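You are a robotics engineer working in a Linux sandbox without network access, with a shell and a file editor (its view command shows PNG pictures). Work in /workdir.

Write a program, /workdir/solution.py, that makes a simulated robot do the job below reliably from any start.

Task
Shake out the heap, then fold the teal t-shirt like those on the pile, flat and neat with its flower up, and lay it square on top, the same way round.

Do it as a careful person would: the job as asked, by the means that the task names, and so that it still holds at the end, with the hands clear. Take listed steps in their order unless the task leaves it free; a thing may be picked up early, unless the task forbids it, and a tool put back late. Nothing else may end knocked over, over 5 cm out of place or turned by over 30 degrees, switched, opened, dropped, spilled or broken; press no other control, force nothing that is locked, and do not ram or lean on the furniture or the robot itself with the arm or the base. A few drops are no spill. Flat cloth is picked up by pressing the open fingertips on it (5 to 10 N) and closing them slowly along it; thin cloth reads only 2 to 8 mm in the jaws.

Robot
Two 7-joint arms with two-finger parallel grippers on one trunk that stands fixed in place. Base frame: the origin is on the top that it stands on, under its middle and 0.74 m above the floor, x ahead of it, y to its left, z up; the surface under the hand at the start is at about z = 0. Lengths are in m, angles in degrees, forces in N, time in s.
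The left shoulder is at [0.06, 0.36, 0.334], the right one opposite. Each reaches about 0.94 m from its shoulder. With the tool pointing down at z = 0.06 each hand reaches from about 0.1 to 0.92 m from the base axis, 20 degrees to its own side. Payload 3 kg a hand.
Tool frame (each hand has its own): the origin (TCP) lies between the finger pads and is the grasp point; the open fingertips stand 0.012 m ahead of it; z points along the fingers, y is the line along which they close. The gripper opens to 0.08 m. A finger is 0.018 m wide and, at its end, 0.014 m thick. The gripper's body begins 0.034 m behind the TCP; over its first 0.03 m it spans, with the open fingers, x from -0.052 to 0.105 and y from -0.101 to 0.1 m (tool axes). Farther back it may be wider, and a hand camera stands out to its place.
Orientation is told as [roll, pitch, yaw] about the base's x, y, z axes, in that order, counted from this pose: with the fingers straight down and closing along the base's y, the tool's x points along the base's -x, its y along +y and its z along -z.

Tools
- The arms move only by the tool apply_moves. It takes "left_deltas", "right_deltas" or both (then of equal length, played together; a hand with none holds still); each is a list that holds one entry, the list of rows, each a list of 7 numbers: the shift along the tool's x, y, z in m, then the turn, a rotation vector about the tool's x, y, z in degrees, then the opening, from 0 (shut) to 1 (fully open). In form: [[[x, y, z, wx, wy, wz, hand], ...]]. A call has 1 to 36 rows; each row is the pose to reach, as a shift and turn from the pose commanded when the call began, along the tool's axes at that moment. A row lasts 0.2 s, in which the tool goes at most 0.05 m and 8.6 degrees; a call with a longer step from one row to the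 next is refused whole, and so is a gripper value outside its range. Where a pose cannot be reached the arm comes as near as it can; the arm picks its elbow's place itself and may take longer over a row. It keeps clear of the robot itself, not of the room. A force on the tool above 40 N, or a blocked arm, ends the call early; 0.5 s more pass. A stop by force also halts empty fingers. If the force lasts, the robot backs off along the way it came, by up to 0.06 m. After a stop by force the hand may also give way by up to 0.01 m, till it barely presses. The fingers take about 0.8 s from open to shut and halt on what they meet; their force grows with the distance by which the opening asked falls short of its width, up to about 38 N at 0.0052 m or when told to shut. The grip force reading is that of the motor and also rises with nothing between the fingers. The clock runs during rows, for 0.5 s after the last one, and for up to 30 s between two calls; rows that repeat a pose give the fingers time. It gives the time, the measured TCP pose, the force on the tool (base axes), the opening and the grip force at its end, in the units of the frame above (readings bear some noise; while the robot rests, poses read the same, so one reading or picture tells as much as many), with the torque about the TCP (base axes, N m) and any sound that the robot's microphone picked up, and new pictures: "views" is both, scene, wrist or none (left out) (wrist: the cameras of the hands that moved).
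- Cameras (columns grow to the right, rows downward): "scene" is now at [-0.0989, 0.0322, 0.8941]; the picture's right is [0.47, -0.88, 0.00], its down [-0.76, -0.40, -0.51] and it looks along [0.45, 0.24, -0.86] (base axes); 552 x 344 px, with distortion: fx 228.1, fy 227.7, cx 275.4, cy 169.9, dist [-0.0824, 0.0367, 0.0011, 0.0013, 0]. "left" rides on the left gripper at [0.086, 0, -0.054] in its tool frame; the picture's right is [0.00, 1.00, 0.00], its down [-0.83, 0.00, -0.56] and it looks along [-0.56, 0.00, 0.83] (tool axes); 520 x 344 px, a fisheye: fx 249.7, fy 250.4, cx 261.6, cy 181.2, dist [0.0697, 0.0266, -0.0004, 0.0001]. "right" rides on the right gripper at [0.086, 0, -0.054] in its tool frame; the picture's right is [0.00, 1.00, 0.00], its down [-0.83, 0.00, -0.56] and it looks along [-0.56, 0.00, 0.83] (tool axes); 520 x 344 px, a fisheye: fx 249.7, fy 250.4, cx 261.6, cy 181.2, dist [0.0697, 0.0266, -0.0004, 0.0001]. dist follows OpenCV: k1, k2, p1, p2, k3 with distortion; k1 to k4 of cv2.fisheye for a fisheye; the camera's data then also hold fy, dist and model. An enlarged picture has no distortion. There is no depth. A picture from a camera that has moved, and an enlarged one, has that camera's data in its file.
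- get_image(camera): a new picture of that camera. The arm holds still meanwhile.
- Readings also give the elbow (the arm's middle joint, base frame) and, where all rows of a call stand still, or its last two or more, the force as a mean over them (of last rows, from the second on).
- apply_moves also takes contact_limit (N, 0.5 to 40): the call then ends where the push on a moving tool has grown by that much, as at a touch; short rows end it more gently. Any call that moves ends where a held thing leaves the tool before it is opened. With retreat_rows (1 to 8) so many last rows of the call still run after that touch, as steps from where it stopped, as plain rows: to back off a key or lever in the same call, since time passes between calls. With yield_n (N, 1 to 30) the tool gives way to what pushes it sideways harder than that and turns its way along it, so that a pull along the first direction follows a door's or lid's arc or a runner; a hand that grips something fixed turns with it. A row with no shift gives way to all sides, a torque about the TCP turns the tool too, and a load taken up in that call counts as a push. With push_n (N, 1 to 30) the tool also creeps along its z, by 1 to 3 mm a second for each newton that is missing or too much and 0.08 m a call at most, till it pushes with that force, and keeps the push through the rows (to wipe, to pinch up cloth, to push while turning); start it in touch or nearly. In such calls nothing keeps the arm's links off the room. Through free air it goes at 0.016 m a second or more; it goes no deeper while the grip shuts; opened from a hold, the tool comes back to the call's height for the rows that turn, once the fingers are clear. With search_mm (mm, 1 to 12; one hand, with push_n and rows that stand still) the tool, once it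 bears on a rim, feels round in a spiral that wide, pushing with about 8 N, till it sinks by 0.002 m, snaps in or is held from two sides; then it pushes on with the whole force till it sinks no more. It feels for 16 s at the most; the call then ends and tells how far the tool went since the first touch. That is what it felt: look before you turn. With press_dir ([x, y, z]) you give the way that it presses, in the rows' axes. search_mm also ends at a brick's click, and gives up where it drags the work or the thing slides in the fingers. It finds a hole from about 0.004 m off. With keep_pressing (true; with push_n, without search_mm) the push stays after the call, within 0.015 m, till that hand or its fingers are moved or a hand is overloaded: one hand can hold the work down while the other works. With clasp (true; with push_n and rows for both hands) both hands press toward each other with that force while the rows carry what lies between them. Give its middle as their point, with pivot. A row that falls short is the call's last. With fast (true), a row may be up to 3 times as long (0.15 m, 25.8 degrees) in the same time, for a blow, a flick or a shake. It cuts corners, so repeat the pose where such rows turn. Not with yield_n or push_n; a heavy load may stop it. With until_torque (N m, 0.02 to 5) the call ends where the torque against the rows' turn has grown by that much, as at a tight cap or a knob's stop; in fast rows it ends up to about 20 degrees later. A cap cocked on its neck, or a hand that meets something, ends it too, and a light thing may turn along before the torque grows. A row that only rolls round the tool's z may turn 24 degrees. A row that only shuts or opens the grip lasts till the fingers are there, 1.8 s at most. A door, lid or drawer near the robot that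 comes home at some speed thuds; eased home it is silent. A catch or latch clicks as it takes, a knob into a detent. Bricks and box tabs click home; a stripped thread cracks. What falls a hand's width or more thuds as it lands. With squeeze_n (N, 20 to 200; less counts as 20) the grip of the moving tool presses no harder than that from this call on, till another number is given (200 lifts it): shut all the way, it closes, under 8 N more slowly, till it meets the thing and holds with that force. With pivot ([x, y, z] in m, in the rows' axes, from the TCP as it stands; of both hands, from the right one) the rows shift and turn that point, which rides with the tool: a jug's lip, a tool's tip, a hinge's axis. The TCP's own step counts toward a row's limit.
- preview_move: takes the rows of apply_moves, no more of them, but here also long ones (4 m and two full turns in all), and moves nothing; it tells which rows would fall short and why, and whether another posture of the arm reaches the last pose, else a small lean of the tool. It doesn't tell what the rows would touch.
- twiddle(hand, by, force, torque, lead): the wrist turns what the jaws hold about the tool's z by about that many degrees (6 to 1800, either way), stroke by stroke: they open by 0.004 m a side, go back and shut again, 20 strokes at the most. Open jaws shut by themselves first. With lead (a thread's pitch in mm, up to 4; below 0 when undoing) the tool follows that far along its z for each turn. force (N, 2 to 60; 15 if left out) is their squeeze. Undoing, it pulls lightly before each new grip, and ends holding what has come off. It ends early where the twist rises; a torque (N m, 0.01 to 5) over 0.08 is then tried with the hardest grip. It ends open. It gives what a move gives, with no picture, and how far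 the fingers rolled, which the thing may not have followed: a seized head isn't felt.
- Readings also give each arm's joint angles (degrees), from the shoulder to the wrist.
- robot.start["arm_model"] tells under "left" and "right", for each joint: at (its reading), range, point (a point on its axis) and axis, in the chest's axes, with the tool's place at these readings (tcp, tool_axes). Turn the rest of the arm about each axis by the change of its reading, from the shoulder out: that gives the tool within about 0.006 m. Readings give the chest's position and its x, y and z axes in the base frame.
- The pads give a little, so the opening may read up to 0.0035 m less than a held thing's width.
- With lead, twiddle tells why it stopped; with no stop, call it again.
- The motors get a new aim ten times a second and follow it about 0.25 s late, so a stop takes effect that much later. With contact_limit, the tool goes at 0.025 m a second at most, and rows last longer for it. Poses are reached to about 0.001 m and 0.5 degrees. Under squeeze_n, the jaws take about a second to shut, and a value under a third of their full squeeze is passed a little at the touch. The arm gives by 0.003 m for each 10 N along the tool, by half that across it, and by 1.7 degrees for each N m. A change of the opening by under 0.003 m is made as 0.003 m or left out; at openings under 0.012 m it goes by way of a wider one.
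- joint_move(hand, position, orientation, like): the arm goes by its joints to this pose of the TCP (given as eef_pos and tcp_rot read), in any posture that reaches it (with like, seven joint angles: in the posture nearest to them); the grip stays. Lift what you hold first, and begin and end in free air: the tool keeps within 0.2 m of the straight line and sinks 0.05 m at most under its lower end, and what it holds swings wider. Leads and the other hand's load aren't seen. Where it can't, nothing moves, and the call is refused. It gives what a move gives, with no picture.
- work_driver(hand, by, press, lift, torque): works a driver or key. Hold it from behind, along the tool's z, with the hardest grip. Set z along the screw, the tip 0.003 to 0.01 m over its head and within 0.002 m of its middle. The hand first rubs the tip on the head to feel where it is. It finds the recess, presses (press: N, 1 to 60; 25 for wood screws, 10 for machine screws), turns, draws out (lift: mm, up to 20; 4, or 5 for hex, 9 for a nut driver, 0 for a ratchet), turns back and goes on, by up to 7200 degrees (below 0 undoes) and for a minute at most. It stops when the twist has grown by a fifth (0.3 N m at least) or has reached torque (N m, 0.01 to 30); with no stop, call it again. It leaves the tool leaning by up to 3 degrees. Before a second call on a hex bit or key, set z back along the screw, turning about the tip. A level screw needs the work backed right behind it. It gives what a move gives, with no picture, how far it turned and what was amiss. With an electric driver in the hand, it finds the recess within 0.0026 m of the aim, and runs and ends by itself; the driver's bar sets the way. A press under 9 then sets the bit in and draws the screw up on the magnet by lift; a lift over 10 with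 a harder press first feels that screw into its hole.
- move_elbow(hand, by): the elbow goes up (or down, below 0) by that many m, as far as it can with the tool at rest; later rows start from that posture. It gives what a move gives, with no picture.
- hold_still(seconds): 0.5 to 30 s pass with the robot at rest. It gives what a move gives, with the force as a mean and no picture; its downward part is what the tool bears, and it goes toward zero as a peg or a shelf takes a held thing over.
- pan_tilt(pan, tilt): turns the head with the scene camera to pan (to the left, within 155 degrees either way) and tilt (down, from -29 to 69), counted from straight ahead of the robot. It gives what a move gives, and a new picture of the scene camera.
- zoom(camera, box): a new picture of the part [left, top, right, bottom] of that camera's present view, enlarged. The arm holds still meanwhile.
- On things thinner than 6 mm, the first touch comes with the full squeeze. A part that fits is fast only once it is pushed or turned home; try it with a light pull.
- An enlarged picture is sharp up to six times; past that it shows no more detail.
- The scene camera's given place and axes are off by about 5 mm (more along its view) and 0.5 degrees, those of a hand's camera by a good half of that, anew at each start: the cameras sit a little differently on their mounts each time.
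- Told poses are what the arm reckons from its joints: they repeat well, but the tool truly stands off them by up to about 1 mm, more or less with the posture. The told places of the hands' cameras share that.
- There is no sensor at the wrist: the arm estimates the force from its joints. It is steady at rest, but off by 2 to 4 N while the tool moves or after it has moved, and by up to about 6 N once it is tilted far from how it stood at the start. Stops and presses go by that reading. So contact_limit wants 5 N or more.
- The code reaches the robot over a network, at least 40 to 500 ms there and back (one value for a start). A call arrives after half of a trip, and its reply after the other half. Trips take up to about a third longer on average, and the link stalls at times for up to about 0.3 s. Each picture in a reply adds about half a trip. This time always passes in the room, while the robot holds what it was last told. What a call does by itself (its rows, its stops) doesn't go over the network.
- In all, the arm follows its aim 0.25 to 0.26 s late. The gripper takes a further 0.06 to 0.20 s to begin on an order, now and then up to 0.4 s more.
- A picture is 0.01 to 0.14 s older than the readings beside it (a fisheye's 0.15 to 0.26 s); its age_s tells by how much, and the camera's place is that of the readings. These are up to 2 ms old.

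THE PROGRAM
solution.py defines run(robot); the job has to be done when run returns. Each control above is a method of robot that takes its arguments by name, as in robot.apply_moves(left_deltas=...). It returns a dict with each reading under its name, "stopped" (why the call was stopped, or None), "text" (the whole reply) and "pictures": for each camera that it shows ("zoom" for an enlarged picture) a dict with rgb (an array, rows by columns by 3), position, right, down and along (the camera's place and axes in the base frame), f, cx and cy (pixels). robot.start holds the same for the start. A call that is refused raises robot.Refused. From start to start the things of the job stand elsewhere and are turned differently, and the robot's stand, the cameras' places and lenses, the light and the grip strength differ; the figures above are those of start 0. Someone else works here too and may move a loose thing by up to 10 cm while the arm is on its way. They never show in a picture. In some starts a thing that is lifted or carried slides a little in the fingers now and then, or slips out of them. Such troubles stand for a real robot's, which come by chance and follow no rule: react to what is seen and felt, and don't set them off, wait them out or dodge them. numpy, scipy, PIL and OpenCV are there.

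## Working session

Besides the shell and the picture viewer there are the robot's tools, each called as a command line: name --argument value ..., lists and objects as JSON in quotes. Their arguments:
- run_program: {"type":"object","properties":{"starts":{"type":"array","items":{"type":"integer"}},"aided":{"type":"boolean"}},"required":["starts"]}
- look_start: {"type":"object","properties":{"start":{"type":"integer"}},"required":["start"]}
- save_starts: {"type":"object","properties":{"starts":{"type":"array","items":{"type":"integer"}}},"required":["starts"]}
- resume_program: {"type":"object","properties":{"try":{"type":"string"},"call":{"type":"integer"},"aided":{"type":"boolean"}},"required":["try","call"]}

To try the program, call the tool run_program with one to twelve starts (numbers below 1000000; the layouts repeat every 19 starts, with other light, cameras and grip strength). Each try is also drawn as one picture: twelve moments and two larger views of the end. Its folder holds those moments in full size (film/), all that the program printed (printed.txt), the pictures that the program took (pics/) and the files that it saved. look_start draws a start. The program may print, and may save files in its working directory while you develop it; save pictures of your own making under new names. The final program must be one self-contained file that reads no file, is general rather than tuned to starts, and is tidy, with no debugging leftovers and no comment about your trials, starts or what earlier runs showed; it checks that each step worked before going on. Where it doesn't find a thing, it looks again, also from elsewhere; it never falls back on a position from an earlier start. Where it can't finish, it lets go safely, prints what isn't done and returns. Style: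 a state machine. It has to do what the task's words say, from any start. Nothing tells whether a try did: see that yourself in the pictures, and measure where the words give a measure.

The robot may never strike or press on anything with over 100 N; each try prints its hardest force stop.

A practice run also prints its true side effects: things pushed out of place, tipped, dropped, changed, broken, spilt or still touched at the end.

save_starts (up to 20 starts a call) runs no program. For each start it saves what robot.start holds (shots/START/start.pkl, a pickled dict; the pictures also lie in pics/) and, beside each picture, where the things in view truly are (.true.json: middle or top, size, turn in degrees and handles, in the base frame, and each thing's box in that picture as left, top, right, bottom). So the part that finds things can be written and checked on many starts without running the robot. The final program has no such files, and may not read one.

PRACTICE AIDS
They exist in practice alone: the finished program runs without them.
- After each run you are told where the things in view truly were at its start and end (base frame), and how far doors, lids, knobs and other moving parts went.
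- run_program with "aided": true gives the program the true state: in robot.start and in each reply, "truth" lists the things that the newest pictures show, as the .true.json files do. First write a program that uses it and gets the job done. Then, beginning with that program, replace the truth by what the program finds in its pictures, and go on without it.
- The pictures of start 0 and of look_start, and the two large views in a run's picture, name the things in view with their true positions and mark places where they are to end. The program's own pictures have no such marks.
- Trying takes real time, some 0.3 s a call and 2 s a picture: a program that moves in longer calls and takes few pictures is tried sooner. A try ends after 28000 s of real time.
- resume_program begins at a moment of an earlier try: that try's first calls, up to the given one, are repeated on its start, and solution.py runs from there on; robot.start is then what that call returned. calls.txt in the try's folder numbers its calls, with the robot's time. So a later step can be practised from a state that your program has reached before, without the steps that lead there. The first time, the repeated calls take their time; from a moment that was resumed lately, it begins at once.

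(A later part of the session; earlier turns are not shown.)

View /workdir/pics/m.png

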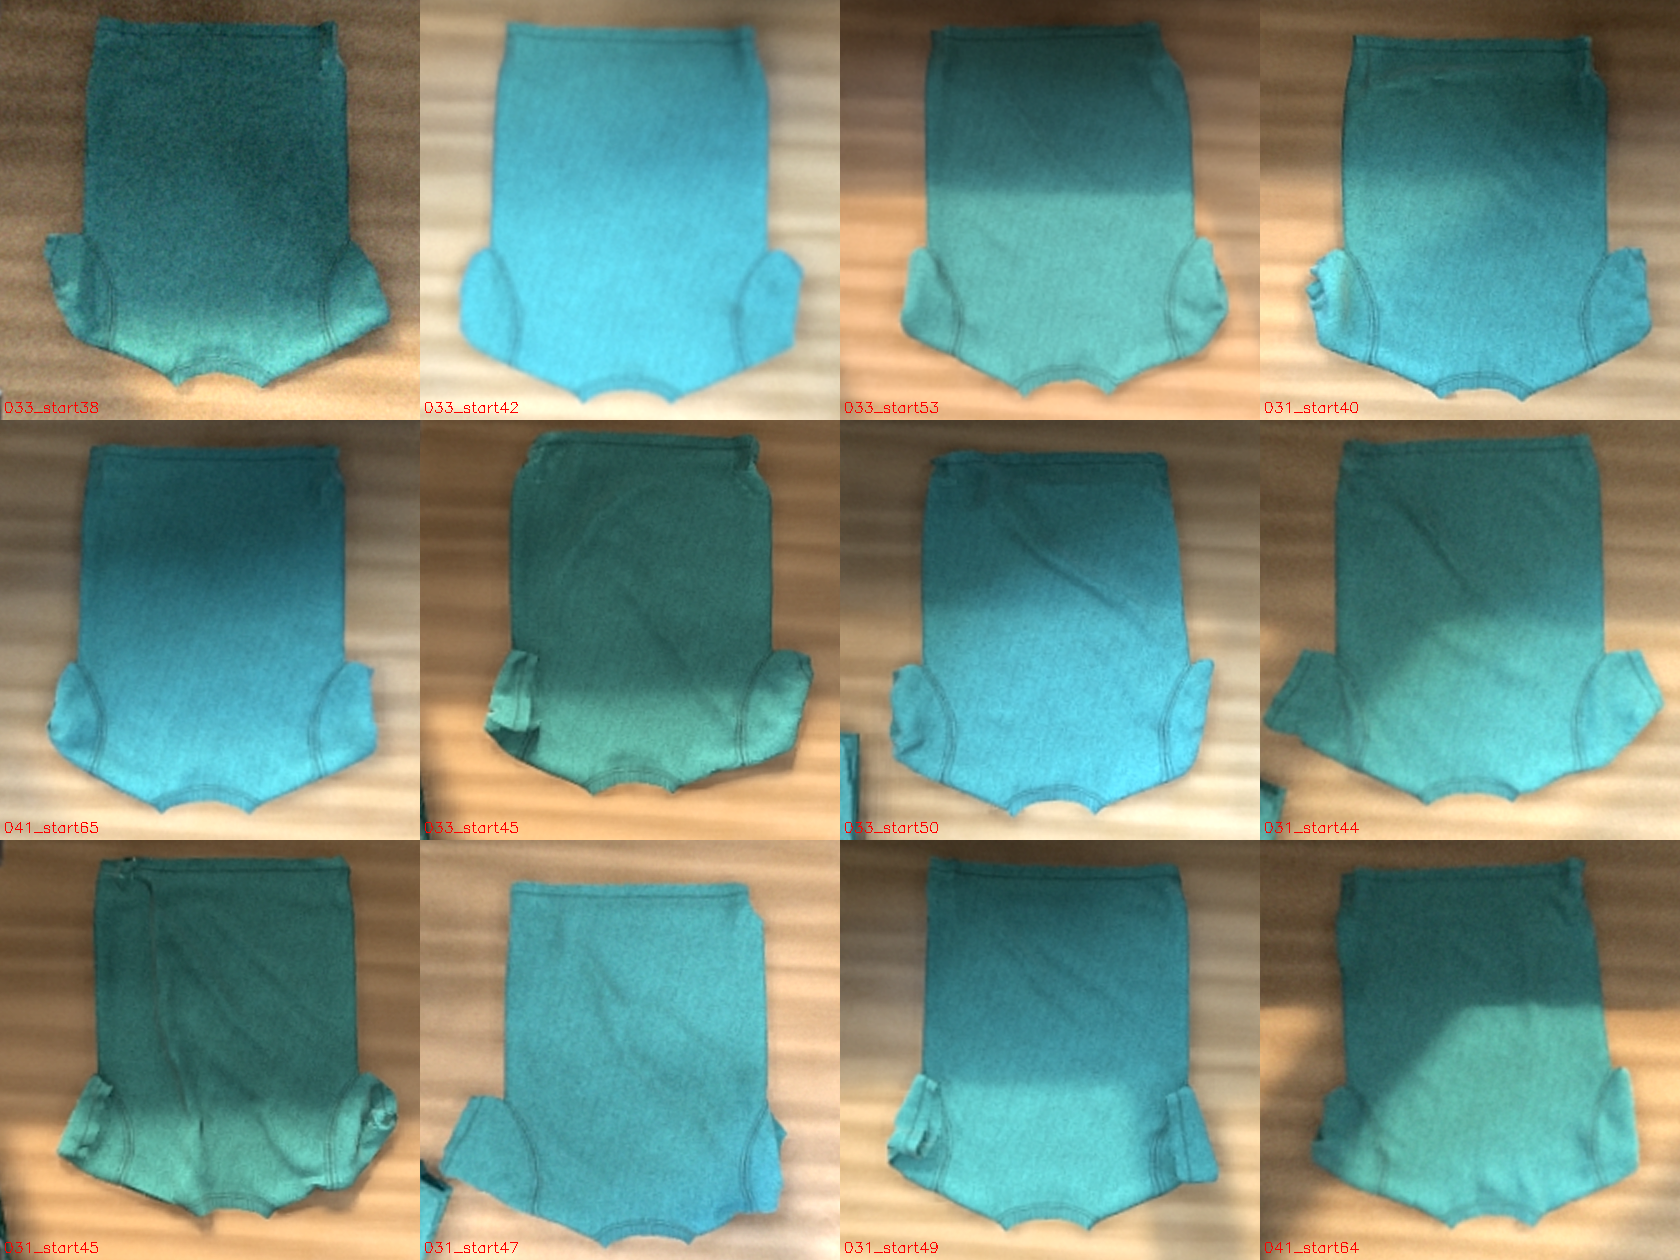

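```bash
cd /workdir; sed -n '/STATE fold_half after call 114/,$p' runs/041_start65/log.txt | cut -c1-330 | head -48; for r in 033_start42 033_start53 033_start38 031_start40 033_start50 041_start59 041_start62; do echo == $r; sed -n '/STATE fold_half/,/STATE check_packet/p' runs/$r/log.txt | grep -E "pinch|n=12|let_go" | cut -c1-250; done
```

```text
STATE fold_half after call 114 wall 2265
   pinch {'left': [[0.188, 0.06, 0.018], -121.635, [0.207, 0.176, -0.962]], 'right': [[0.185, -0.068, 0.019], -61.635, [-0.282, 0.651, -0.704]]}
#115 apply n=11 t=262.4 w=2273 | l 0.174 0.048 0.085 F -0.1 2.6 0.4 w 0.0378 q 35 2 36 162 -37 27 -16 | r 0.207 -0.114 0.067 F -0.5 -1.3 2.6 w 0.0378 q 27 3 17 169 104 42 3
#116 apply n=3 t=264.7 w=2283 | l 0.187 0.058 0.027 F 1.6 0.0 1.7 w 0.0378 q 37 17 26 157 -64 25 4 | r 0.191 -0.077 0.027 F -0.7 -0.8 1.2 w 0.0378 q 30 17 20 162 116 39 -8
#117 apply n=12 t=267.9 w=2314 | l 0.200 0.054 0.017 F -1.3 1.7 5.9 w 0.0024 q 37 20 24 154 -67 26 5 | r 0.199 -0.066 0.021 F -0.6 -0.3 1.8 w 0.0000 q 31 19 19 159 116 38 -8
   let_go {'left': [[0.2, 0.054, 0.016], -121.349, [0.207, 0.178, -0.962]], 'right': [[0.199, -0.066, 0.021], -61.719, [-0.279, 0.649, -0.708]]}
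#118 apply n=1 t=270.0 w=2333 | l 0.200 0.054 0.018 F -0.4 1.3 1.6 w 0.0283 q 37 20 24 154 -67 26 5 | r 0.199 -0.066 0.021 F -0.6 -0.5 2.0 w 0.0280 q 31 19 19 159 116 38 -8
#119 apply n=3 t=271.5 w=2343 | l 0.185 0.042 0.082 F 0.9 0.0 1.2 w 0.0283 q 33 4 36 160 -39 28 -15 | r 0.218 -0.112 0.070 F -0.2 -0.5 1.5 w 0.0280 q 26 3 17 168 101 42 5
#120 joint n=0 t=274.8 w=2347 | l 0.421 0.339 0.359 F 0.8 0.1 -1.0 w 0.0283 q 3 -35 -0 148 -0 67 3
#121 joint n=0 t=278.3 w=2351 | r 0.420 -0.360 0.361 F -1.6 -1.0 1.1 w 0.0280 q 0 -35 0 148 -0 67 -0
#122 apply n=1 t=280.6 w=2355 | l 0.419 0.340 0.360 F 0.4 -0.3 -0.2 w 0.0801 q 3 -35 -0 148 -0 67 3 | r 0.420 -0.360 0.360 F -1.4 -1.1 1.0 w 0.0798 q 0 -35 0 148 0 67 -0
PRINT fold_half: a pinch came up empty
STATE fold_half after call 122 wall 2355
#123 apply n=9 t=283.3 w=2358 | r 0.384 0.059 0.438 F -1.8 -1.3 -0.3 w 0.0798 q 30 7 29 93 -14 100 -30
#124 TRUE {"corners":[[0.178,0.057,0.002],[0.185,-0.09,0.009],[0.6,-0.085,0.002],[0.597,0.082,0.002]],"top_z":0.04,"own_corners":[[0.594,0.026,0.017],[0.582,-0.065,0.021],[0.258,-0.054,0.018],[0.292,0.04,0.019]],"lies_open":0.51,"neck":[0.179,-0.013,0.002]}
#125 apply n=9 t=286.5 w=2364 | r 0.420 -0.361 0.359 F -1.5 0.3 0.6 w 0.0798 q 0 -35 -0 148 0 67 -0
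   pinch {'left': [[0.192, 0.06, 0.018], -106.635, [0.155, 0.224, -0.962]], 'right': [[0.185, -0.068, 0.019], -61.635, [-0.282, 0.651, -0.704]]}
#126 apply n=10 t=290.3 w=2370 | l 0.181 0.044 0.085 F 1.5 1.3 0.4 w 0.0385 q 36 3 34 159 -30 31 -8 | r 0.204 -0.113 0.069 F -1.0 -2.3 2.1 w 0.0381 q 19 3 25 170 104 42 3
#127 apply n=3 t=291.7 w=2376 | l 0.190 0.058 0.028 F 1.0 0.9 0.7 w 0.0385 q 38 17 25 156 -54 26 9 | r 0.189 -0.077 0.029 F 0.1 -1.2 3.4 w 0.0381 q 23 17 26 162 116 37 -8
#128 apply n=12 t=294.9 w=2408 | l 0.204 0.057 0.017 F -1.3 2.8 8.3 w 0.0028 q 38 20 22 154 -58 26 10 | r 0.197 -0.067 0.026 F -0.6 -1.7 2.8 w 0.0000 q 23 19 26 160 115 36 -8
   let_go {'left': [[0.204, 0.057, 0.017], -106.509, [0.159, 0.221, -0.962]], 'right': [[0.197, -0.067, 0.026], -61.54, [-0.286, 0.65, -0.704]]}
#129 apply n=1 t=297.6 w=2438 | l 0.204 0.057 0.018 F 0.0 1.0 1.7 w 0.0276 q 38 19 22 154 -58 26 10 | r 0.197 -0.067 0.025 F -0.1 -1.5 2.7 w 0.0280 q 23 19 26 160 115 36 -8
#130 apply n=3 t=299.1 w=2453 | l 0.193 0.042 0.082 F 1.8 2.6 1.0 w 0.0276 q 34 5 34 158 -33 30 -8 | r 0.216 -0.113 0.074 F -0.2 -0.6 1.9 w 0.0280 q 18 2 25 169 100 42 6
#131 joint n=0 t=301.7 w=2458 | l 0.420 0.340 0.360 F -0.2 -0.1 -0.6 w 0.0276 q 4 -35 -1 148 -0 67 4
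#132 joint n=0 t=305.2 w=2463 | r 0.420 -0.360 0.360 F -1.3 -0.1 0.4 w 0.0280 q -0 -35 0 148 0 67 -0
#133 apply n=1 t=306.8 w=2466 | l 0.420 0.340 0.360 F 0.4 0.5 -0.1 w 0.0798 q 4 -35 -1 148 -1 67 4 | r 0.420 -0.360 0.360 F -1.5 0.0 0.2 w 0.0801 q -0 -35 0 148 0 67 -0
PRINT fold_half: a pinch came up empty
STATE fold_half after call 133 wall 2466
#134 apply n=9 t=309.5 w=2470 | r 0.383 0.059 0.439 F -2.3 -1.2 -1.5 w 0.0801 q 30 7 30 93 -15 100 -30
#135 TRUE {"corners":[[0.167,0.038,0.002],[0.183,-0.086,0.009],[0.6,-0.085,0.002],[0.597,0.082,0.002]],"top_z":0.039,"own_corners":[[0.594,0.026,0.017],[0.582,-0.065,0.021],[0.258,-0.051,0.018],[0.293,0.042,0.019]],"lies_open":0.51,"neck":[0.179,-0.009,0.002]}
#136 apply n=9 t=312.9 w=2477 | r 0.419 -0.360 0.360 F -1.1 -0.5 0.3 w 0.0801 q -0 -35 0 148 0 67 -0
   pinch {'left': [[0.201, 0.063, 0.018], -106.635, [0.155, 0.224, -0.962]], 'right': [[0.185, -0.066, 0.019], -61.635, [-0.282, 0.651, -0.704]]}
#137 apply n=10 t=316.7 w=2484 | l 0.189 0.047 0.085 F 0.3 1.6 0.7 w 0.0381 q 37 3 32 159 -30 31 -9 | r 0.205 -0.111 0.068 F 0.4 -1.9 1.7 w 0.0381 q 24 3 21 169 104 42 3
#138 apply n=3 t=318.1 w=2490 | l 0.199 0.062 0.027 F 1.7 0.6 1.0 w 0.0381 q 38 17 23 156 -54 26 8 | r 0.189 -0.074 0.029 F -0.9 -1.3 1.9 w 0.0381 q 28 17 23 162 116 38 -8
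#139 apply n=12 t=321.3 w=2521 | l 0.211 0.060 0.017 F -0.4 1.4 7.8 w 0.0035 q 39 19 20 154 -58 25 9 | r 0.198 -0.064 0.024 F -1.9 -2.1 2.0 w 0.0000 q 28 19 22 159 116 37 -8
   let_go {'left': [[0.212, 0.06, 0.017], -106.657, [0.156, 0.221, -0.963]], 'right': [[0.198, -0.064, 0.024], -61.678, [-0.28, 0.652, -0.705]]}
#140 apply n=1 t=323.6 w=2540 | l 0.211 0.060 0.018 F 0.1 1.5 0.3 w 0.0283 q 38 19 21 154 -57 25 8 | r 0.198 -0.064 0.024 F -1.9 -2.1 1.9 w 0.0280 q 28 19 22 159 116 38 -8
#141 apply n=3 t=325.0 w=2553 | l 0.201 0.045 0.083 F 1.6 1.5 0.0 w 0.0283 q 35 5 32 158 -33 30 -9 | r 0.218 -0.109 0.073 F -0.6 -0.4 0.6 w 0.0280 q 23 3 20 168 101 42 5
#142 joint n=0 t=327.5 w=2558 | l 0.420 0.341 0.360 F 1.9 0.3 -0.7 w 0.0283 q 3 -35 0 148 -0 67 3
#143 joint n=0 t=331.0 w=2564 | r 0.420 -0.360 0.360 F -2.2 -0.3 0.2 w 0.0280 q -0 -35 0 148 0 67 -0
#144 apply n=1 t=332.6 w=2566 | l 0.420 0.340 0.360 F 1.5 0.8 -0.5 w 0.0794 q 3 -35 0 148 0 67 3 | r 0.420 -0.360 0.360 F -2.2 -0.3 0.1 w 0.0801 q -0 -35 0 148 0 67 -0
PRINT fold_half: a pinch came up empty
#145 TRUE {"corners":[[0.186,0.054,0.001],[0.183,-0.086,0.009],[0.6,-0.085,0.002],[0.597,0.082,0.002]],"top_z":0.039,"own_corners":[[0.594,0.026,0.017],[0.582,-0.065,0.021],[0.258,-0.051,0.018],[0.293,0.042,0.019]],"lies_open":0.51,"neck":[0.18,-0.008,0.003]}
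DEV STOP
PRINT The shirt lies folded on the pile.
== 033_start42
   pinch {'left': [[0.194, 0.078, 0.018], -106.334, [0.154, 0.225, -0.962]], 'right': [[0.182, -0.069, 0.019], -46.334, [-0.444, 0.554, -0.704]]}
#100 apply n=12 t=207.2 w=1171 | l 0.205 0.073 0.019 F -1.5 -0.9 4.4 w 0.0023 q 29 19 29 156 -63 27 13 | r 0.192 -0.064 0.019 F -0.3 -2.3 7.4 w 0.0023 q 17 23 32 157 95 33 -4
   let_go {'left': [[0.485, 0.07, 0.036], -107.276, [0.397, 0.225, -0.89]], 'right': [[0.482, -0.077, 0.036], -40.163, [-0.032, 0.554, -0.832]]}
== 033_start53
   pinch {'left': [[0.185, 0.039, 0.019], 48.771, [-0.42, -0.572, -0.704]], 'right': [[0.198, -0.101, 0.018], 93.771, [0.101, -0.253, -0.962]]}
#98 apply n=12 t=202.4 w=1220 | l 0.194 0.031 0.017 F -2.9 1.5 9.8 w 0.0024 q 33 23 21 153 102 36 -2 | r 0.210 -0.101 0.018 F 0.0 0.0 8.2 w 0.0032 q 29 17 25 159 -57 25 17
   let_go {'left': [[0.472, 0.062, 0.036], 42.672, [-0.011, -0.572, -0.82]], 'right': [[0.481, -0.079, 0.036], 94.584, [0.569, -0.253, -0.783]]}
== 033_start38
   pinch {'left': [[0.277, 0.034, 0.018], -104.218, [0.145, 0.23, -0.962]], 'right': [[0.291, -0.099, 0.019], -59.218, [-0.309, 0.639, -0.704]]}
#92 apply n=12 t=200.0 w=1188 | l 0.289 0.029 0.016 F 0.5 3.0 5.8 w 0.0031 q 49 23 6 145 -43 25 -8 | r 0.302 -0.094 0.018 F -0.9 -2.8 5.6 w 0.0035 q 27 22 7 151 90 42 3
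#93 apply n=12 t=203.1 w=1221 | l 0.312 0.034 0.253 F 0.4 -0.1 -1.4 w 0.0031 q 44 -14 13 145 -14 56 -38 | r 0.325 -0.097 0.253 F -0.6 -1.1 -1.6 w 0.0035 q 23 -22 5 158 58 59 46
   let_go {'left': [[0.565, 0.05, 0.036], -105.046, [0.389, 0.23, -0.892]], 'right': [[0.567, -0.083, 0.036], -53.84, [0.085, 0.639, -0.765]]}
== 031_start40
   pinch {'left': [[0.269, 0.03, 0.018], -103.436, [0.142, 0.232, -0.962]], 'right': [[0.279, -0.108, 0.019], -58.436, [-0.318, 0.635, -0.704]]}
#92 apply n=12 t=218.6 w=1130 | l 0.281 0.026 0.017 F 1.1 -1.4 7.5 w 0.0044 q 45 23 11 145 -46 26 -4 | r 0.290 -0.106 0.021 F -0.7 -2.0 1.1 w 0.0028 q 39 20 -5 154 92 46 2
#94 apply n=12 t=224.9 w=1196 | l 0.544 0.055 0.033 F 0.8 0.5 -0.4 w 0.0028 q 34 34 -0 121 -62 27 -11 | r 0.548 -0.085 0.036 F -0.9 -0.8 1.1 w 0.0028 q 32 33 -7 124 92 36 -12
   let_go {'left': [[0.544, 0.053, 0.036], -104.221, [0.386, 0.232, -0.893]], 'right': [[0.548, -0.085, 0.036], -52.981, [0.077, 0.635, -0.769]]}
== 033_start50
   pinch {'left': [[0.27, -0.081, 0.016], -102.044, [0.085, -0.018, -0.996]], 'right': [[0.278, -0.224, 0.019], -57.044, [-0.333, 0.627, -0.704]]}
#129 apply n=12 t=323.4 w=1828 | l 0.281 -0.083 0.015 F -2.5 -0.3 6.3 w 0.0038 q 49 30 10 135 -38 15 -8 | r 0.289 -0.221 0.021 F 0.4 -2.9 0.5 w 0.0024 q -5 18 17 161 69 41 -2
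#130 apply n=12 t=326.6 w=1865 | l 0.305 -0.078 0.252 F 0.4 0.6 -1.3 w 0.0035 q 33 -4 28 136 -3 44 -38 | r 0.312 -0.223 0.255 F 1.2 -0.4 -1.3 w 0.0024 q -8 -31 11 163 46 78 33
   let_go {'left': [[0.555, -0.069, 0.036], -102.752, [0.34, -0.018, -0.94]], 'right': [[0.563, -0.213, 0.036], -51.461, [0.064, 0.627, -0.777]]}
== 041_start59
   pinch {'left': [[0.281, 0.041, 0.016], -88.138, [0.087, 0.003, -0.996]], 'right': [[0.285, -0.062, 0.019], -58.138, [-0.321, 0.633, -0.704]]}
#91 apply n=12 t=204.5 w=1689 | l 0.292 0.042 0.017 F -2.1 0.1 6.2 w 0.0038 q 46 22 0 151 -51 5 8 | r 0.297 -0.061 0.020 F 1.2 -0.6 3.1 w 0.0034 q 22 24 17 149 90 38 6
   let_go {'left': [[0.56, 0.046, 0.036], -88.026, [0.342, 0.003, -0.94]], 'right': [[0.563, -0.057, 0.036], -52.655, [0.074, 0.633, -0.771]]}
== 041_start62
   pinch {'left': [[0.265, 0.006, 0.016], -85.846, [0.087, 0.006, -0.996]], 'right': [[0.283, -0.115, 0.019], -55.846, [-0.346, 0.62, -0.704]]}
#101 apply n=12 t=233.0 w=1853 | l 0.277 0.005 0.015 F -1.7 0.1 6.5 w 0.0025 q 56 23 -2 149 -33 6 1 | r 0.295 -0.111 0.019 F -0.3 -2.6 3.2 w 0.0022 q 34 21 -2 153 87 46 2
#102 apply n=12 t=236.1 w=1874 | l 0.300 0.010 0.252 F 0.4 0.5 -0.7 w 0.0022 q 45 -16 12 150 -2 44 -28 | r 0.317 -0.112 0.254 F 0.3 -3.1 -0.7 w 0.0022 q 29 -23 -3 159 52 60 46
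   let_go {'left': [[0.565, 0.037, 0.036], -85.597, [0.342, 0.006, -0.94]], 'right': [[0.573, -0.084, 0.036], -50.162, [0.053, 0.62, -0.783]]}
```

```bash
cd /workdir; cat dev/rp.py; echo -----; cat dev/fz.py; echo ----; cat dev/fz2.py; grep -n -B3 -A8 "STATE fold_side" runs/041_start64/log.txt | cut -c1-300
```

```text
"""replay a planning step with a real picture"""
exec(open('dev/mock.py').read().split("if __name__")[0])
sys.path.insert(0,'dev'); from cam import load
def setup(n,far,left,pile,middle):
    m=Mock(n%19,'N'); job=Job(m); r=job.room; r.far,r.left,r.pile,r.pile_top=far,left,pile,0.042; job.middle=middle
    for h in HANDS:
        m.q[h]=m.arms[h].upright(*job.home(h))[None]; m.cmd[h]=m.fk(h)
    job.rig.now=m.reply(); job.rig.pose={h:job.rig.measured(h) for h in HANDS}; DEBUG[0]=True
    return m,job
def patch_of(job,f,z=0.006): 
    pic=load(f)
    for k in ('position','right','down','along'): pic[k]=np.array(pic[k])
    return patches(pic,z,job.room.bounds(),job.room.pile)[0]
-----
"""fuzz the side folds and the half fold"""
exec(open('dev/rp.py').read())
class Done(Exception): pass
def trial(seed):
    g=np.random.default_rng(seed); n=int(g.integers(19)); m=Mock(n,'N')
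    m,job=setup(n,m.far+g.uniform(-.005,.01),m.left,m.pile,min(0,m.pile.corners()[:,1].min()-.215)); DEBUG[0]=V
    x=np.clip(job.room.far-0.085,.57,.68)+g.uniform(0.0,0.035); f=Frame(np.array([x,job.middle+g.uniform(-.02,.02)]),heading(180+g.uniform(-4,4)),0.428,0.312)
    P=np.array(shirt_poly(0))*[0.428/0.44,1]
    for sd in (1,-1): k=g.choice([0.18,0.2,0.245]); P[:,1]=np.where(sd*P[:,1]>k,sd*k,P[:,1])
    m.cloth=[f.point(*p) for p in P]; job.shirt=f; job.sides_left=[1.0,-1.0]; job.chest=0.15; orig=job.let_go; out=[]
    def let_go(hands,*a,**k):
        if m.state=='fold_side':
            sd=job.sides_left[0]; P[:,1]=sd*np.minimum(sd*P[:,1],job.crease(P[:,0])); m.cloth=[f.point(*p) for p in P]
        out.append([(round(yaw_of(job.rig.axes(h))),round(math.degrees(math.acos(min(1,-job.rig.axes(h)[2,2]))))) for h in hands])
        orig(hands,*a,**k)
    job.let_go=let_go; state=job.fold_side
    try:
        while state!=job.check_packet: m.state=state.__name__; state=state()
        print(seed,n,'ok',out,{k:round(float(min(w[k] for w in m.worst.values())),3) for k in ('arms','wall','gnd')},getattr(m,'swings',0))
    except Trouble as e: print(seed,n,'TROUBLE',m.state,job.sides_left,e,'x=%.3f far=%.3f'%(x,job.room.far))
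V=len(sys.argv)>3
for seed in range(int(sys.argv[1]),int(sys.argv[2])): trial(seed)
----
exec(open('dev/fz.py').read().split('V=len')[0]); V=False
_note=Mock.note
def note(s):
    _note(s)
    for h in HANDS:
        b=s.arms[h].balls(s.q[h])[0]; w=s.room.to_walls(b)
        if w<0.005:
            import traceback
            k=[i for i in range(len(b))]; 
            x,y,z=b.T; sill=np.hypot(np.maximum(s.far-0.055-x,0),np.maximum(np.abs(z-0.171)-0.016,0))-RADIUS
            print('   ',s.state,h,round(w,3),[f.name for f in traceback.extract_stack()][3:-4],np.round(s.fk(h)[0],3),'ball',sill.argmin(),round(sill.min(),3))
Mock.note=note
_mv=Rig.move
def mv(self,ways,*a,**k):
    import traceback
    if traceback.extract_stack()[-2].name=='let_go': print('   sweep',{h:(round(float(np.linalg.norm(w[0][0]-self.place(h))),3),round(float((Job.backed_off(w[0][0],self.axes(h))[0]-w[1][0])[0]),3)) for h,w in ways.items()})
    return _mv(self,ways,*a,**k)
Rig.move=mv
for seed in sys.argv[1:]: trial(int(seed))
151-   PILE [[[0.212, 0.151, 0.031], -72.0], [[0.221, 0.161, 0.01], -75.0]]
152-#97 apply n=9 t=222.3 w=1937 | r 0.421 -0.544 0.358 F -0.8 -0.2 1.7 w 0.0800 q -31 -26 4 141 1 65 -28
153-   as_body Frame([0.683, -0.172] -174deg 0.428x0.303) flower 0.0 area 0.128
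154:STATE fold_side after call 97 wall 1937
155-PRINT fold_side: there is no room to fold the side
156-#98 TRUE {"corners":[[0.339,-0.003,0.009],[0.329,-0.387,0.01],[0.691,-0.326,0.016],[0.682,-0.034,0.002]],"top_z":0.034,"own_corners":[[0.682,-0.034,0.002],[0.693,-0.323,0.006],[0.364,-0.335,0.001],[0.365,-0.022,0.001]],"lies_open":0.89,"neck":[0.272,-0.217,0.003]}
157-   PILE [[[0.212, 0.151, 0.031], -72.0], [[0.221, 0.161, 0.01], -75.0]]
158-DEV STOP
159-PRINT The shirt lies folded on the pile.
```

```bash
cd /workdir; ls; ls dev src; wc -l src/*.py; cat src/p1.py
```

```text
dev
log.txt
pics
runs
shots
solution.py
src
src_v1
src_v2
src_v3
src_v4
src_v5
src_v6
src_v7
src_v8
start0
tools_summ.py
dev:
all.sh
balls.py
base.py
build.py
cam.py
core.py
e1.py
e2.py
e3.py
e4.py
e5.py
e6.py
e7.py
e8.py
e9.py
fz.py
fz2.py
fzt.py
h1.py
hook.py
hook2.py
hull.py
k1.py
k2.py
k3.py
k4.py
k5.py
k6.py
k7.py
k8.py
k9.py
kb.py
kin.py
last.sh
lg.sh
mock.py
model.py
mont.py
r1.py
r2.py
r3.py
r4.py
r5.py
rb.py
rp.py
rs.py
rs.sh
s8.py
s8p.py
sd.py
sf.py
show.sh
split.py
st.py
st2.py
stop.py
stop2.py
sv.py
t_arm.py
t_hem.py
t_mask.py
t_table.py
tc.py
tops.py
trace.py
tv.py
tw.py
tw2.py
w1.py
x.py
x1.py
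x2.py

src:
p1.py
p2.py
p3.py
  447 src/p1.py
  330 src/p2.py
  838 src/p3.py
 1615 total
"""Shakes out a heaped t-shirt, folds it like those on the pile and lays it on top of them.

The heap is lifted and passed from hand to hand by its lowest tip until it hangs by two corners.
It is then spread by those, by its sleeves and by its hem, so that it lies flat and face down with
its collar toward the robot. Both sides are folded in, the collar end is folded over the hem, and
the packet is drawn onto the pile by a corner. Lengths are in m, angles in degrees.
"""

import itertools
import math
from dataclasses import dataclass

import cv2
import numpy as np
from scipy.spatial.distance import cdist
from scipy.spatial.transform import Rotation

HANDS = ("left", "right")
SIDE = {"left": 1.0, "right": -1.0}
OTHER = {"left": "right", "right": "left"}
AHEAD, ACROSS, UP = np.eye(3)
TOOL_DOWN = np.diag([-1.0, 1.0, -1.0])
JAW = 0.08
FINGERTIP = 0.012
HAND_CAMERA = np.array([0.086, 0.0, -0.054])


class Trouble(Exception):
    """A step did not work out."""


# ---------------------------------------------------------------- geometry

def unit(v):
    v = np.asarray(v, float)
    return v / (np.linalg.norm(v) + 1e-12)


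def heading(deg):
    return np.array([math.cos(math.radians(deg)), math.sin(math.radians(deg))])


def angle_of(v):
    return math.degrees(math.atan2(v[1], v[0]))


def wrap(deg):
    return (deg + 180.0) % 360.0 - 180.0


def left_of(v):
    return np.array([-v[1], v[0]])


def at(xy, z):
    return np.array([xy[0], xy[1], z], float)


def turn(axis, deg):
    return Rotation.from_rotvec(unit(axis) * math.radians(deg)).as_matrix()


def turned(v, deg):
    return v * math.cos(math.radians(deg)) + left_of(v) * math.sin(math.radians(deg))


def blend(a, b, share):
    return a @ Rotation.from_rotvec(share * Rotation.from_matrix(a.T @ b).as_rotvec()).as_matrix()


def down(yaw=0.0, tilt=0.0):
    """Fingers down, closing across the heading yaw; a tilt points them toward the camera's side."""
    return turn(UP, yaw) @ TOOL_DOWN @ turn(ACROSS, tilt)


def leaning(yaw, lean):
    """Fingers down, the wrist leaning over by the level vector lean."""
    return turn(at(left_of(lean), 0.0), np.linalg.norm(lean)) @ down(yaw)


def level(azimuth, rise):
    """Fingers about level and side by side, the camera on top."""
    z = at(heading(azimuth) * math.cos(math.radians(rise)), math.sin(math.radians(rise)))
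    y = unit(np.cross(z, UP))
    return np.column_stack([np.cross(y, z), y, z])


def yaw_of(axes):
    return wrap(angle_of(axes[:, 1]) - 90.0)


def tip_height(axes, opening=0.0):
    """How high the grasp point stands when the fingertips touch."""
    return -FINGERTIP * axes[2, 2] + 0.009 * abs(axes[2, 0]) + (0.01 + opening / 2) * abs(axes[2, 1])


@dataclass
class Frame:
    """A place and a direction on the table, with a length along it and a width across."""

    origin: np.ndarray
    along: np.ndarray
    length: float = 0.0
    width: float = 0.0

    def point(self, u, v=0.0):
        return self.origin + u * self.along + v * left_of(self.along)

    def middle(self):
        return self.point(self.length / 2)

    def moved(self, pivot, to, spin):
        """The rectangle once its point pivot has gone to a place and it has turned about that."""
        return Frame(to + turned(self.origin - pivot, spin), turned(self.along, spin), self.length, self.width)

    def local(self, points):
        d = np.asarray(points)[..., :2] - self.origin
        return d @ self.along, d @ left_of(self.along)

    def corners(self, margin=0.0):
        half = self.width / 2 + margin
        ends = -margin, self.length + margin
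        return np.array([self.point(ends[i], s * half) for i, s in ((0, 1), (0, -1), (1, -1), (1, 1))])

    def outside(self, points):
        """How far the points lie outside the rectangle."""
        u, v = self.local(points)
        return np.hypot(np.maximum(np.abs(u - self.length / 2) - self.length / 2, 0),
                        np.maximum(np.abs(v) - self.width / 2, 0))


# ---------------------------------------------------------------- cameras

def project(pic, points):
    d = np.asarray(points, float) - pic["position"]
    x, y, z = d @ pic["right"], d @ pic["down"], d @ pic["along"]
    k = pic.get("dist")
    if pic.get("model") == "fisheye":
        r = np.hypot(x, y) + 1e-12
        a = np.arctan2(r, z)
        a2 = np.minimum(a * a, 3.0)
        s = a * (1 + a2 * (k[0] + a2 * (k[1] + a2 * (k[2] + a2 * k[3])))) / r
        u, v = x * s, y * s
    else:
        z = np.maximum(z, 1e-3)
        u, v = x / z, y / z
        if k is not None:
            r2 = np.minimum(u * u + v * v, 2.5)
            s = 1 + r2 * (k[0] + r2 * (k[1] + r2 * k[4]))
            u, v = (u * s + 2 * k[2] * u * v + k[3] * (r2 + 2 * u * u),
                    v * s + k[2] * (r2 + 2 * v * v) + 2 * k[3] * u * v)
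    return np.stack([pic["f"] * u + pic["cx"], pic.get("fy", pic["f"]) * v + pic["cy"]], -1)


def rays(pic, pixels):
    pixels = np.asarray(pixels, float).reshape(-1, 1, 2)
    lens = np.array([[pic["f"], 0, pic["cx"]], [0, pic.get("fy", pic["f"]), pic["cy"]], [0, 0, 1.0]])
    k = None if pic.get("dist") is None else np.asarray(pic["dist"], float)
    undo = cv2.fisheye.undistortPoints if pic.get("model") == "fisheye" else cv2.undistortPoints
    n = undo(pixels, lens, k).reshape(-1, 2)
    d = n[:, :1] * pic["right"] + n[:, 1:] * pic["down"] + pic["along"]
    return d / np.linalg.norm(d, axis=1, keepdims=True)


def on_plane(pic, pixels, point, normal=UP):
    d = rays(pic, pixels)
    return pic["position"] + d * (((point - pic["position"]) @ normal) / (d @ normal))[:, None]


def crossing(origins, directions):
    """The point nearest to some rays, and by how much the worst of them misses it."""
    across = [np.eye(3) - np.outer(d, d) for d in directions]
    p = np.linalg.solve(sum(across) + 1e-9 * np.eye(3), sum(a @ o for a, o in zip(across, origins)))
    return p, max(np.linalg.norm(a @ (p - o)) for a, o in zip(across, origins))


def sample(image, pixels):
    u, v = np.rint(pixels[..., 0]).astype(int), np.rint(pixels[..., 1]).astype(int)
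    inside = (u >= 0) & (v >= 0) & (u < image.shape[1]) & (v < image.shape[0])
    return np.where(inside, image[v.clip(0, image.shape[0] - 1), u.clip(0, image.shape[1] - 1)], 0)


def disc(radius):
    return cv2.getStructuringElement(cv2.MORPH_ELLIPSE, (2 * radius + 1,) * 2)


def teal(rgb):
    r, g, b = cv2.split(cv2.GaussianBlur(rgb.astype(np.float32), (0, 0), 0.8))
    cyan = np.minimum(g, b)
    mask = (r < 0.72 * g - 2) & (r < 0.78 * b - 2) & (b < 1.5 * g) & (g < 1.5 * b)
    mask |= (cyan > 240) & (r < cyan - 30)
    return cv2.morphologyEx(mask.astype(np.uint8), cv2.MORPH_OPEN, np.ones((2, 2), np.uint8))


def outlines(mask):
    mask = cv2.morphologyEx(mask, cv2.MORPH_CLOSE, disc(2))
    found, _ = cv2.findContours(mask, cv2.RETR_EXTERNAL, cv2.CHAIN_APPROX_NONE)
    return sorted((c[:, 0] for c in found), key=lambda c: -cv2.contourArea(c))


def filled(outline, shape):
    return cv2.fillPoly(np.zeros(shape[:2], np.uint8), [outline], 1)


def printed(pic, outline):
    """The pixels inside an outline that are much redder than the cloth: the flower."""
    inside = cv2.erode(filled(outline, pic["rgb"].shape), disc(3)) > 0
    red, green = (pic["rgb"][..., i].astype(np.float32) for i in (0, 1))
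    if not inside.any():
        return np.zeros((0, 2))
    bright = red > max(1.7 * np.median(red[inside]), 0.6 * np.median(green[inside]))
    return np.argwhere(inside & bright & (red > 0.75 * green))[:, ::-1].astype(float)


# ---------------------------------------------------------------- the table and what lies on it

def table_edges(views):
    """The far and the left edge of the top, each None if unseen: the lines where its warm colour ends."""
    xs, ys = np.arange(0.2, 1.2, 0.005), np.arange(-0.35, 1.2, 0.005)
    grid = np.stack(np.meshgrid(xs, ys, [0.0], indexing="ij"), -1)[:, :, 0]
    middle = np.ix_(xs < 0.55, ys < 0.3)
    drops = np.zeros((2, len(xs), len(ys)))
    for pic in views:
        colour = np.log(cv2.GaussianBlur(pic["rgb"].astype(np.float32), (0, 0), 0.8) + 4)
        pixels = project(pic, grid)
        seen = sample(np.ones(colour.shape[:2]), pixels) > 0
        warmth = sample(colour[..., 0] + colour[..., 1] - 2 * colour[..., 2], pixels)
        if seen[middle].mean() < 0.3:
            continue
        wood = np.median(warmth[middle][seen[middle]])
        for axis in (0, 1):
            before, after = (np.mean([np.roll(warmth, s * k, axis) for k in (1, 2, 3, 4)], 0) for s in (1, -1))
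            valid = np.roll(seen, 4, axis) & np.roll(seen, -4, axis) & (before > wood - 0.25)
            drops[axis] = np.maximum(drops[axis], np.clip(before - after - 0.1, 0, 0.2) * valid)

    def strongest(drop, places):
        score = np.convolve(drop, [1, 2, 3, 2, 1], "same") * (places > 0.45) * (places < 1.15)
        return float(places[np.argmax(score)]) if score.max() > 0.18 else None

    far = strongest(drops[0][:, ys < 0.35].mean(1), xs)
    return far, far and strongest(drops[1][xs < far].mean(0), ys)


class Patch:
    """A piece of teal cloth that lies at about the height z, as one picture shows it."""

    def __init__(self, pic, outline, z):
        self.pic, self.outline, self.z = pic, outline, z
        self.edge = on_plane(pic, outline, z * UP)[:, :2]
        moments = cv2.moments(self.edge.astype(np.float32))
        self.area = moments["m00"]
        self.centre = np.array([moments["m10"], moments["m01"]]) / max(self.area, 1e-9)
        self.mask = filled(outline, pic["rgb"].shape)
        self.whole = bool((outline > 1).all() and (outline < np.array(self.mask.shape[::-1]) - 2).all())
        self.flower_pixels = printed(pic, outline)
        self.flower_area = self.area * len(self.flower_pixels) / self.mask.sum()

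    def flower(self):
        """The middle of the flower, if all of it shows."""
        if self.flower_area < 0.0008:
            return None
        return on_plane(self.pic, self.flower_pixels, self.z * UP)[:, :2].mean(0)

    def flowers(self):
        """The middle of each flower that shows whole, and the heading of one of its five petals."""
        points = on_plane(self.pic, self.flower_pixels, self.z * UP)[:, :2] if len(self.flower_pixels) else []
        found, share = [], self.flower_area / max(len(points), 1)
        while len(points) * share > 0.0006:
            middle = points[np.argmax((cdist(points[::5], points) < 0.045).sum(1)) * 5]
            for _ in range(4):
                near = np.linalg.norm(points - middle, axis=1) < 0.055
                middle = points[near].mean(0)
            offsets = (points[near] - middle) @ [1, 1j]
            petals = np.sum(np.abs(offsets) ** 3 * np.exp(5j * np.angle(offsets))) / np.sum(np.abs(offsets) ** 3)
            spin = np.angle(petals, deg=True) / 5
            sizes = np.bincount(np.rint((np.angle(offsets, deg=True) - spin) / 72).astype(int) % 5, minlength=5)
            if near.sum() * share > 0.0006 and abs(petals) > 0.15 and sizes.min() > 0.55 * sizes.max():
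                found.append((middle, spin))
            points = points[~near]
        return found

    def covers(self, points):
        points = np.asarray(points)
        return sample(self.mask, project(self.pic, np.insert(points, 2, self.z, axis=-1))) > 0

    def inward(self, point, reach=0.05):
        """The direction from a point of the edge into the cloth."""
        grid = np.mgrid[-1:1.01:0.1, -1:1.01:0.1].reshape(2, -1).T * reach
        grid = grid[np.hypot(*grid.T) <= reach]
        inside = grid[self.covers(point + grid)]
        return unit(inside.mean(0) if len(inside) else self.centre - point)

    def thickest(self):
        """The point that lies farthest from the edge."""
        depth = cv2.distanceTransform(self.mask, cv2.DIST_L2, 3)
        return on_plane(self.pic, np.unravel_index(np.argmax(depth), depth.shape)[::-1], self.z * UP)[0, :2]

    def box(self, toward):
        """The smallest rectangle round the cloth, along the side nearest to the direction toward."""
        angle = cv2.minAreaRect(self.edge.astype(np.float32))[2]
        return self.box_along(max((heading(angle + k) for k in (0, 90, 180, 270)), key=lambda d: d @ toward))

    def box_along(self, along):
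        u, v = self.edge @ along, self.edge @ left_of(along)
        return Frame(u.min() * along + (v.min() + v.max()) / 2 * left_of(along), along, np.ptp(u), np.ptp(v))

    def sides(self, frame, u):
        """Where the cloth ends on the right and on the left at u along the frame."""
        us, vs = frame.local(self.edge)
        near = vs[np.abs(us - u) < 0.005]
        return (near.min(), near.max()) if len(near) else (0.0, 0.0)

    def end(self, frame, v):
        """Where the cloth begins along the frame at v across it."""
        us, vs = frame.local(self.edge)
        near = us[np.abs(vs - v) < 0.005]
        return near.min() if len(near) else np.nan

    def seam(self, frame):
        """How plainly a dark seam runs along the edge where the frame begins."""
        vs, us = np.arange(-0.1, 0.101, 0.02), np.arange(0.002, 0.027, 0.002)
        ends = np.polyfit(vs, [self.end(frame, v) for v in vs], 4)
        vs = np.arange(-0.1, 0.1, 0.004)
        points = frame.point((np.polyval(ends, vs)[:, None] + us)[..., None], vs[:, None, None])
        pixels = project(self.pic, np.insert(points, 2, self.z, axis=-1)).astype(np.float32)
        green = cv2.remap(self.pic["rgb"][..., 1].astype(np.float32), pixels[..., 0], pixels[..., 1], cv2.INTER_LINEAR)
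        cuts = np.log(green + 4).reshape(5, -1, len(us)).mean(1)
        return np.median((np.minimum(cuts[:, :-4], cuts[:, 4:]) - cuts[:, 2:-2]).max(1))


def patches(pic, z, bounds, skip=None):
    """The pieces of teal cloth within the bounds, the largest first; skip is a rectangle to leave out."""
    mask = teal(pic["rgb"])
    where = np.argwhere(mask)
    if len(where):
        place = on_plane(pic, where[:, ::-1], z * UP)
        wrong = (bounds.outside(place) > 0) | ((place - pic["position"]) @ pic["along"] < 0)
        if skip is not None:
            wrong |= skip.outside(place) < 0.02
        mask[tuple(where[wrong].T)] = 0
    found = [Patch(pic, c, z) for c in outlines(mask)[:5] if cv2.contourArea(c) > 20]
    return sorted((p for p in found if p.area > 0.001), key=lambda p: -p.area)


def flower_height(patch, pic, bounds):
    """How high a patch's flower lies, by a second picture from one side; 0 if that does not show it."""
    for other in patches(pic, patch.z, bounds):
        if other.flowers() and np.linalg.norm(other.flower() - patch.flower()) < 0.05:
            origins = [p.pic["position"] for p in (patch, other)]
            point, miss = crossing(origins, [unit(at(p.flower(), p.z) - o) for p, o in zip((patch, other), origins)])
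            if miss < 0.004:
                return point[2]
    return 0.0


def as_folded(patch):
    """The frame of a folded shirt from its fold to its collar, if the patch is one with its flower up."""
    flower = patch.flower()
    if flower is None or not patch.whole:
        return None
    box = patch.box(AHEAD[:2])
    box = patch.box(box.middle() - flower)
    square = patch.area > 0.84 * box.length * box.width
    sized = 0.17 < box.length < 0.28 and 0.13 < box.width < 0.24
    if not (square and sized and abs(box.local(flower)[1]) < 0.025):
        return None
    us, vs = np.linspace(0.02, box.length - 0.04, 12), np.linspace(-0.05, 0.05, 6)
    sides = np.polyfit(us, [np.mean(patch.sides(box, u)) for u in us], 1)[0]
    fold = np.polyfit(vs, [patch.end(box, v) for v in vs], 1)[0]
    return patch.box_along(unit(box.along + (0.7 * sides - 0.3 * fold) * left_of(box.along)))


def as_body(patch, toward, reach):
    """The frame of a shirt from the middle of its hem, if it lies open for so far that way from the hem."""
    frame = Frame(patch.centre, unit(toward))
    steps = np.arange(0.05, reach, 0.01)
    slope = offset = 0.0
    for _ in range(4):
        frame = Frame(frame.point(0, offset), unit(frame.along + np.clip(slope, -0.3, 0.3) * left_of(frame.along)))
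        hem = np.array([patch.end(frame, v) for v in np.arange(-0.1, 0.101, 0.02)])
        if np.isnan(hem).any():
            return None
        frame.origin = frame.point(np.median(hem))
        sides = np.array([patch.sides(frame, u) for u in steps])
        slope, offset = np.polyfit(steps, sides.mean(1), 1)
    widths = sides[:, 1] - sides[:, 0]
    frame.width, frame.length = np.median(widths), frame.local(patch.edge)[0].max()
    straight = np.abs(hem - np.polyval(np.polyfit(range(len(hem)), hem, 1), range(len(hem)))).max() < 0.015
    even = 0.25 < widths.min() and widths.max() < 0.36 and np.ptp(widths) < 0.06
    return frame if straight and even and np.ptp(hem) < 0.06 else None


def open_hem(patch):
    """The frame of a shirt from its hem, whichever way that lies, if it lies open."""
    frames = [frame for way in range(0, 360, 30) if (frame := as_body(patch, heading(way), 0.16))]
    frame = max(frames, key=patch.seam, default=None)
    return frame if frame and patch.seam(frame) > 0.028 else None


# ---------------------------------------------------------------- hanging cloth

def hanging_outline(pic, grip):
    """The outline of the teal patch that lies most along the plumb line under the grip."""
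    plumb = project(pic, grip - np.linspace(0.03, 0.4, 38)[:, None] * UP)
    best, most = None, 0
    for c in outlines(teal(pic["rgb"]))[:4]:
        if cv2.contourArea(c) > 400:
            score = sample(cv2.dilate(filled(c, pic["rgb"].shape), disc(12)), plumb).sum()
            if score > most:
                best, most = c, score
    return best


def low_tips(pic, outline, grip):
    """Rays to the downward tips of a hanging outline, the lowest first."""
    z = on_plane(pic, outline, grip, unit((grip - pic["position"]) * [1, 1, 0]))[:, 2]
    around = np.min([np.roll(z, k) for k in range(-18, 19)], axis=0)
    tips = [i for i in np.argsort(z) if z[i] <= around[i] and z[i] < z.min() + 0.06]
    return [rays(pic, outline[(np.abs(outline - outline[i]).max(1) < 12) & (z < z[i] + 0.002)].mean(0))[0]
            for i in tips[:4]]


def lowest_tip(scene, a, b, grip):
    """The middle of the cloth just over the lowest tip that hangs from the grip, from two hand views."""
    edges = [hanging_outline(p, grip) for p in (scene, a, b)]
    if any(e is None for e in edges):
        return None
    masks = [filled(e, p["rgb"].shape) for e, p in zip(edges, (scene, a, b))]
    loose = cv2.dilate(masks[0], disc(10))
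    found = []
    for i, ray_a in enumerate(low_tips(a, edges[1], grip)):
        for j, ray_b in enumerate(low_tips(b, edges[2], grip)):
            p, gap = crossing([a["position"], b["position"]], [ray_a, ray_b])
            off = np.linalg.norm((p - grip)[:2])
            unseen = 1 - sample(loose, project(scene, p))
            if gap < 0.012 and off < 0.16:
                found.append((p[2] + 4 * gap + 0.004 * (i + j) + max(0, off - 0.1) + 0.03 * unseen, p))
    if not found:
        return None
    tip = middle = min(found, key=lambda f: f[0])[1]
    grid = np.mgrid[-0.03:0.0301:0.002, -0.03:0.0301:0.002].reshape(2, -1).T
    grid = grid[np.hypot(*grid.T) < 0.03]
    for rise in (0.008, 0.015, 0.022):
        cut = np.column_stack([middle[:2] + grid * (0.4 + 25 * rise), np.full(len(grid), tip[2] + rise)])
        inside = (sample(masks[1], project(a, cut)) > 0) & (sample(masks[2], project(b, cut)) > 0)
        middle = cut[inside].mean(0) if inside.any() else at(middle, tip[2] + rise)
    return middle
```

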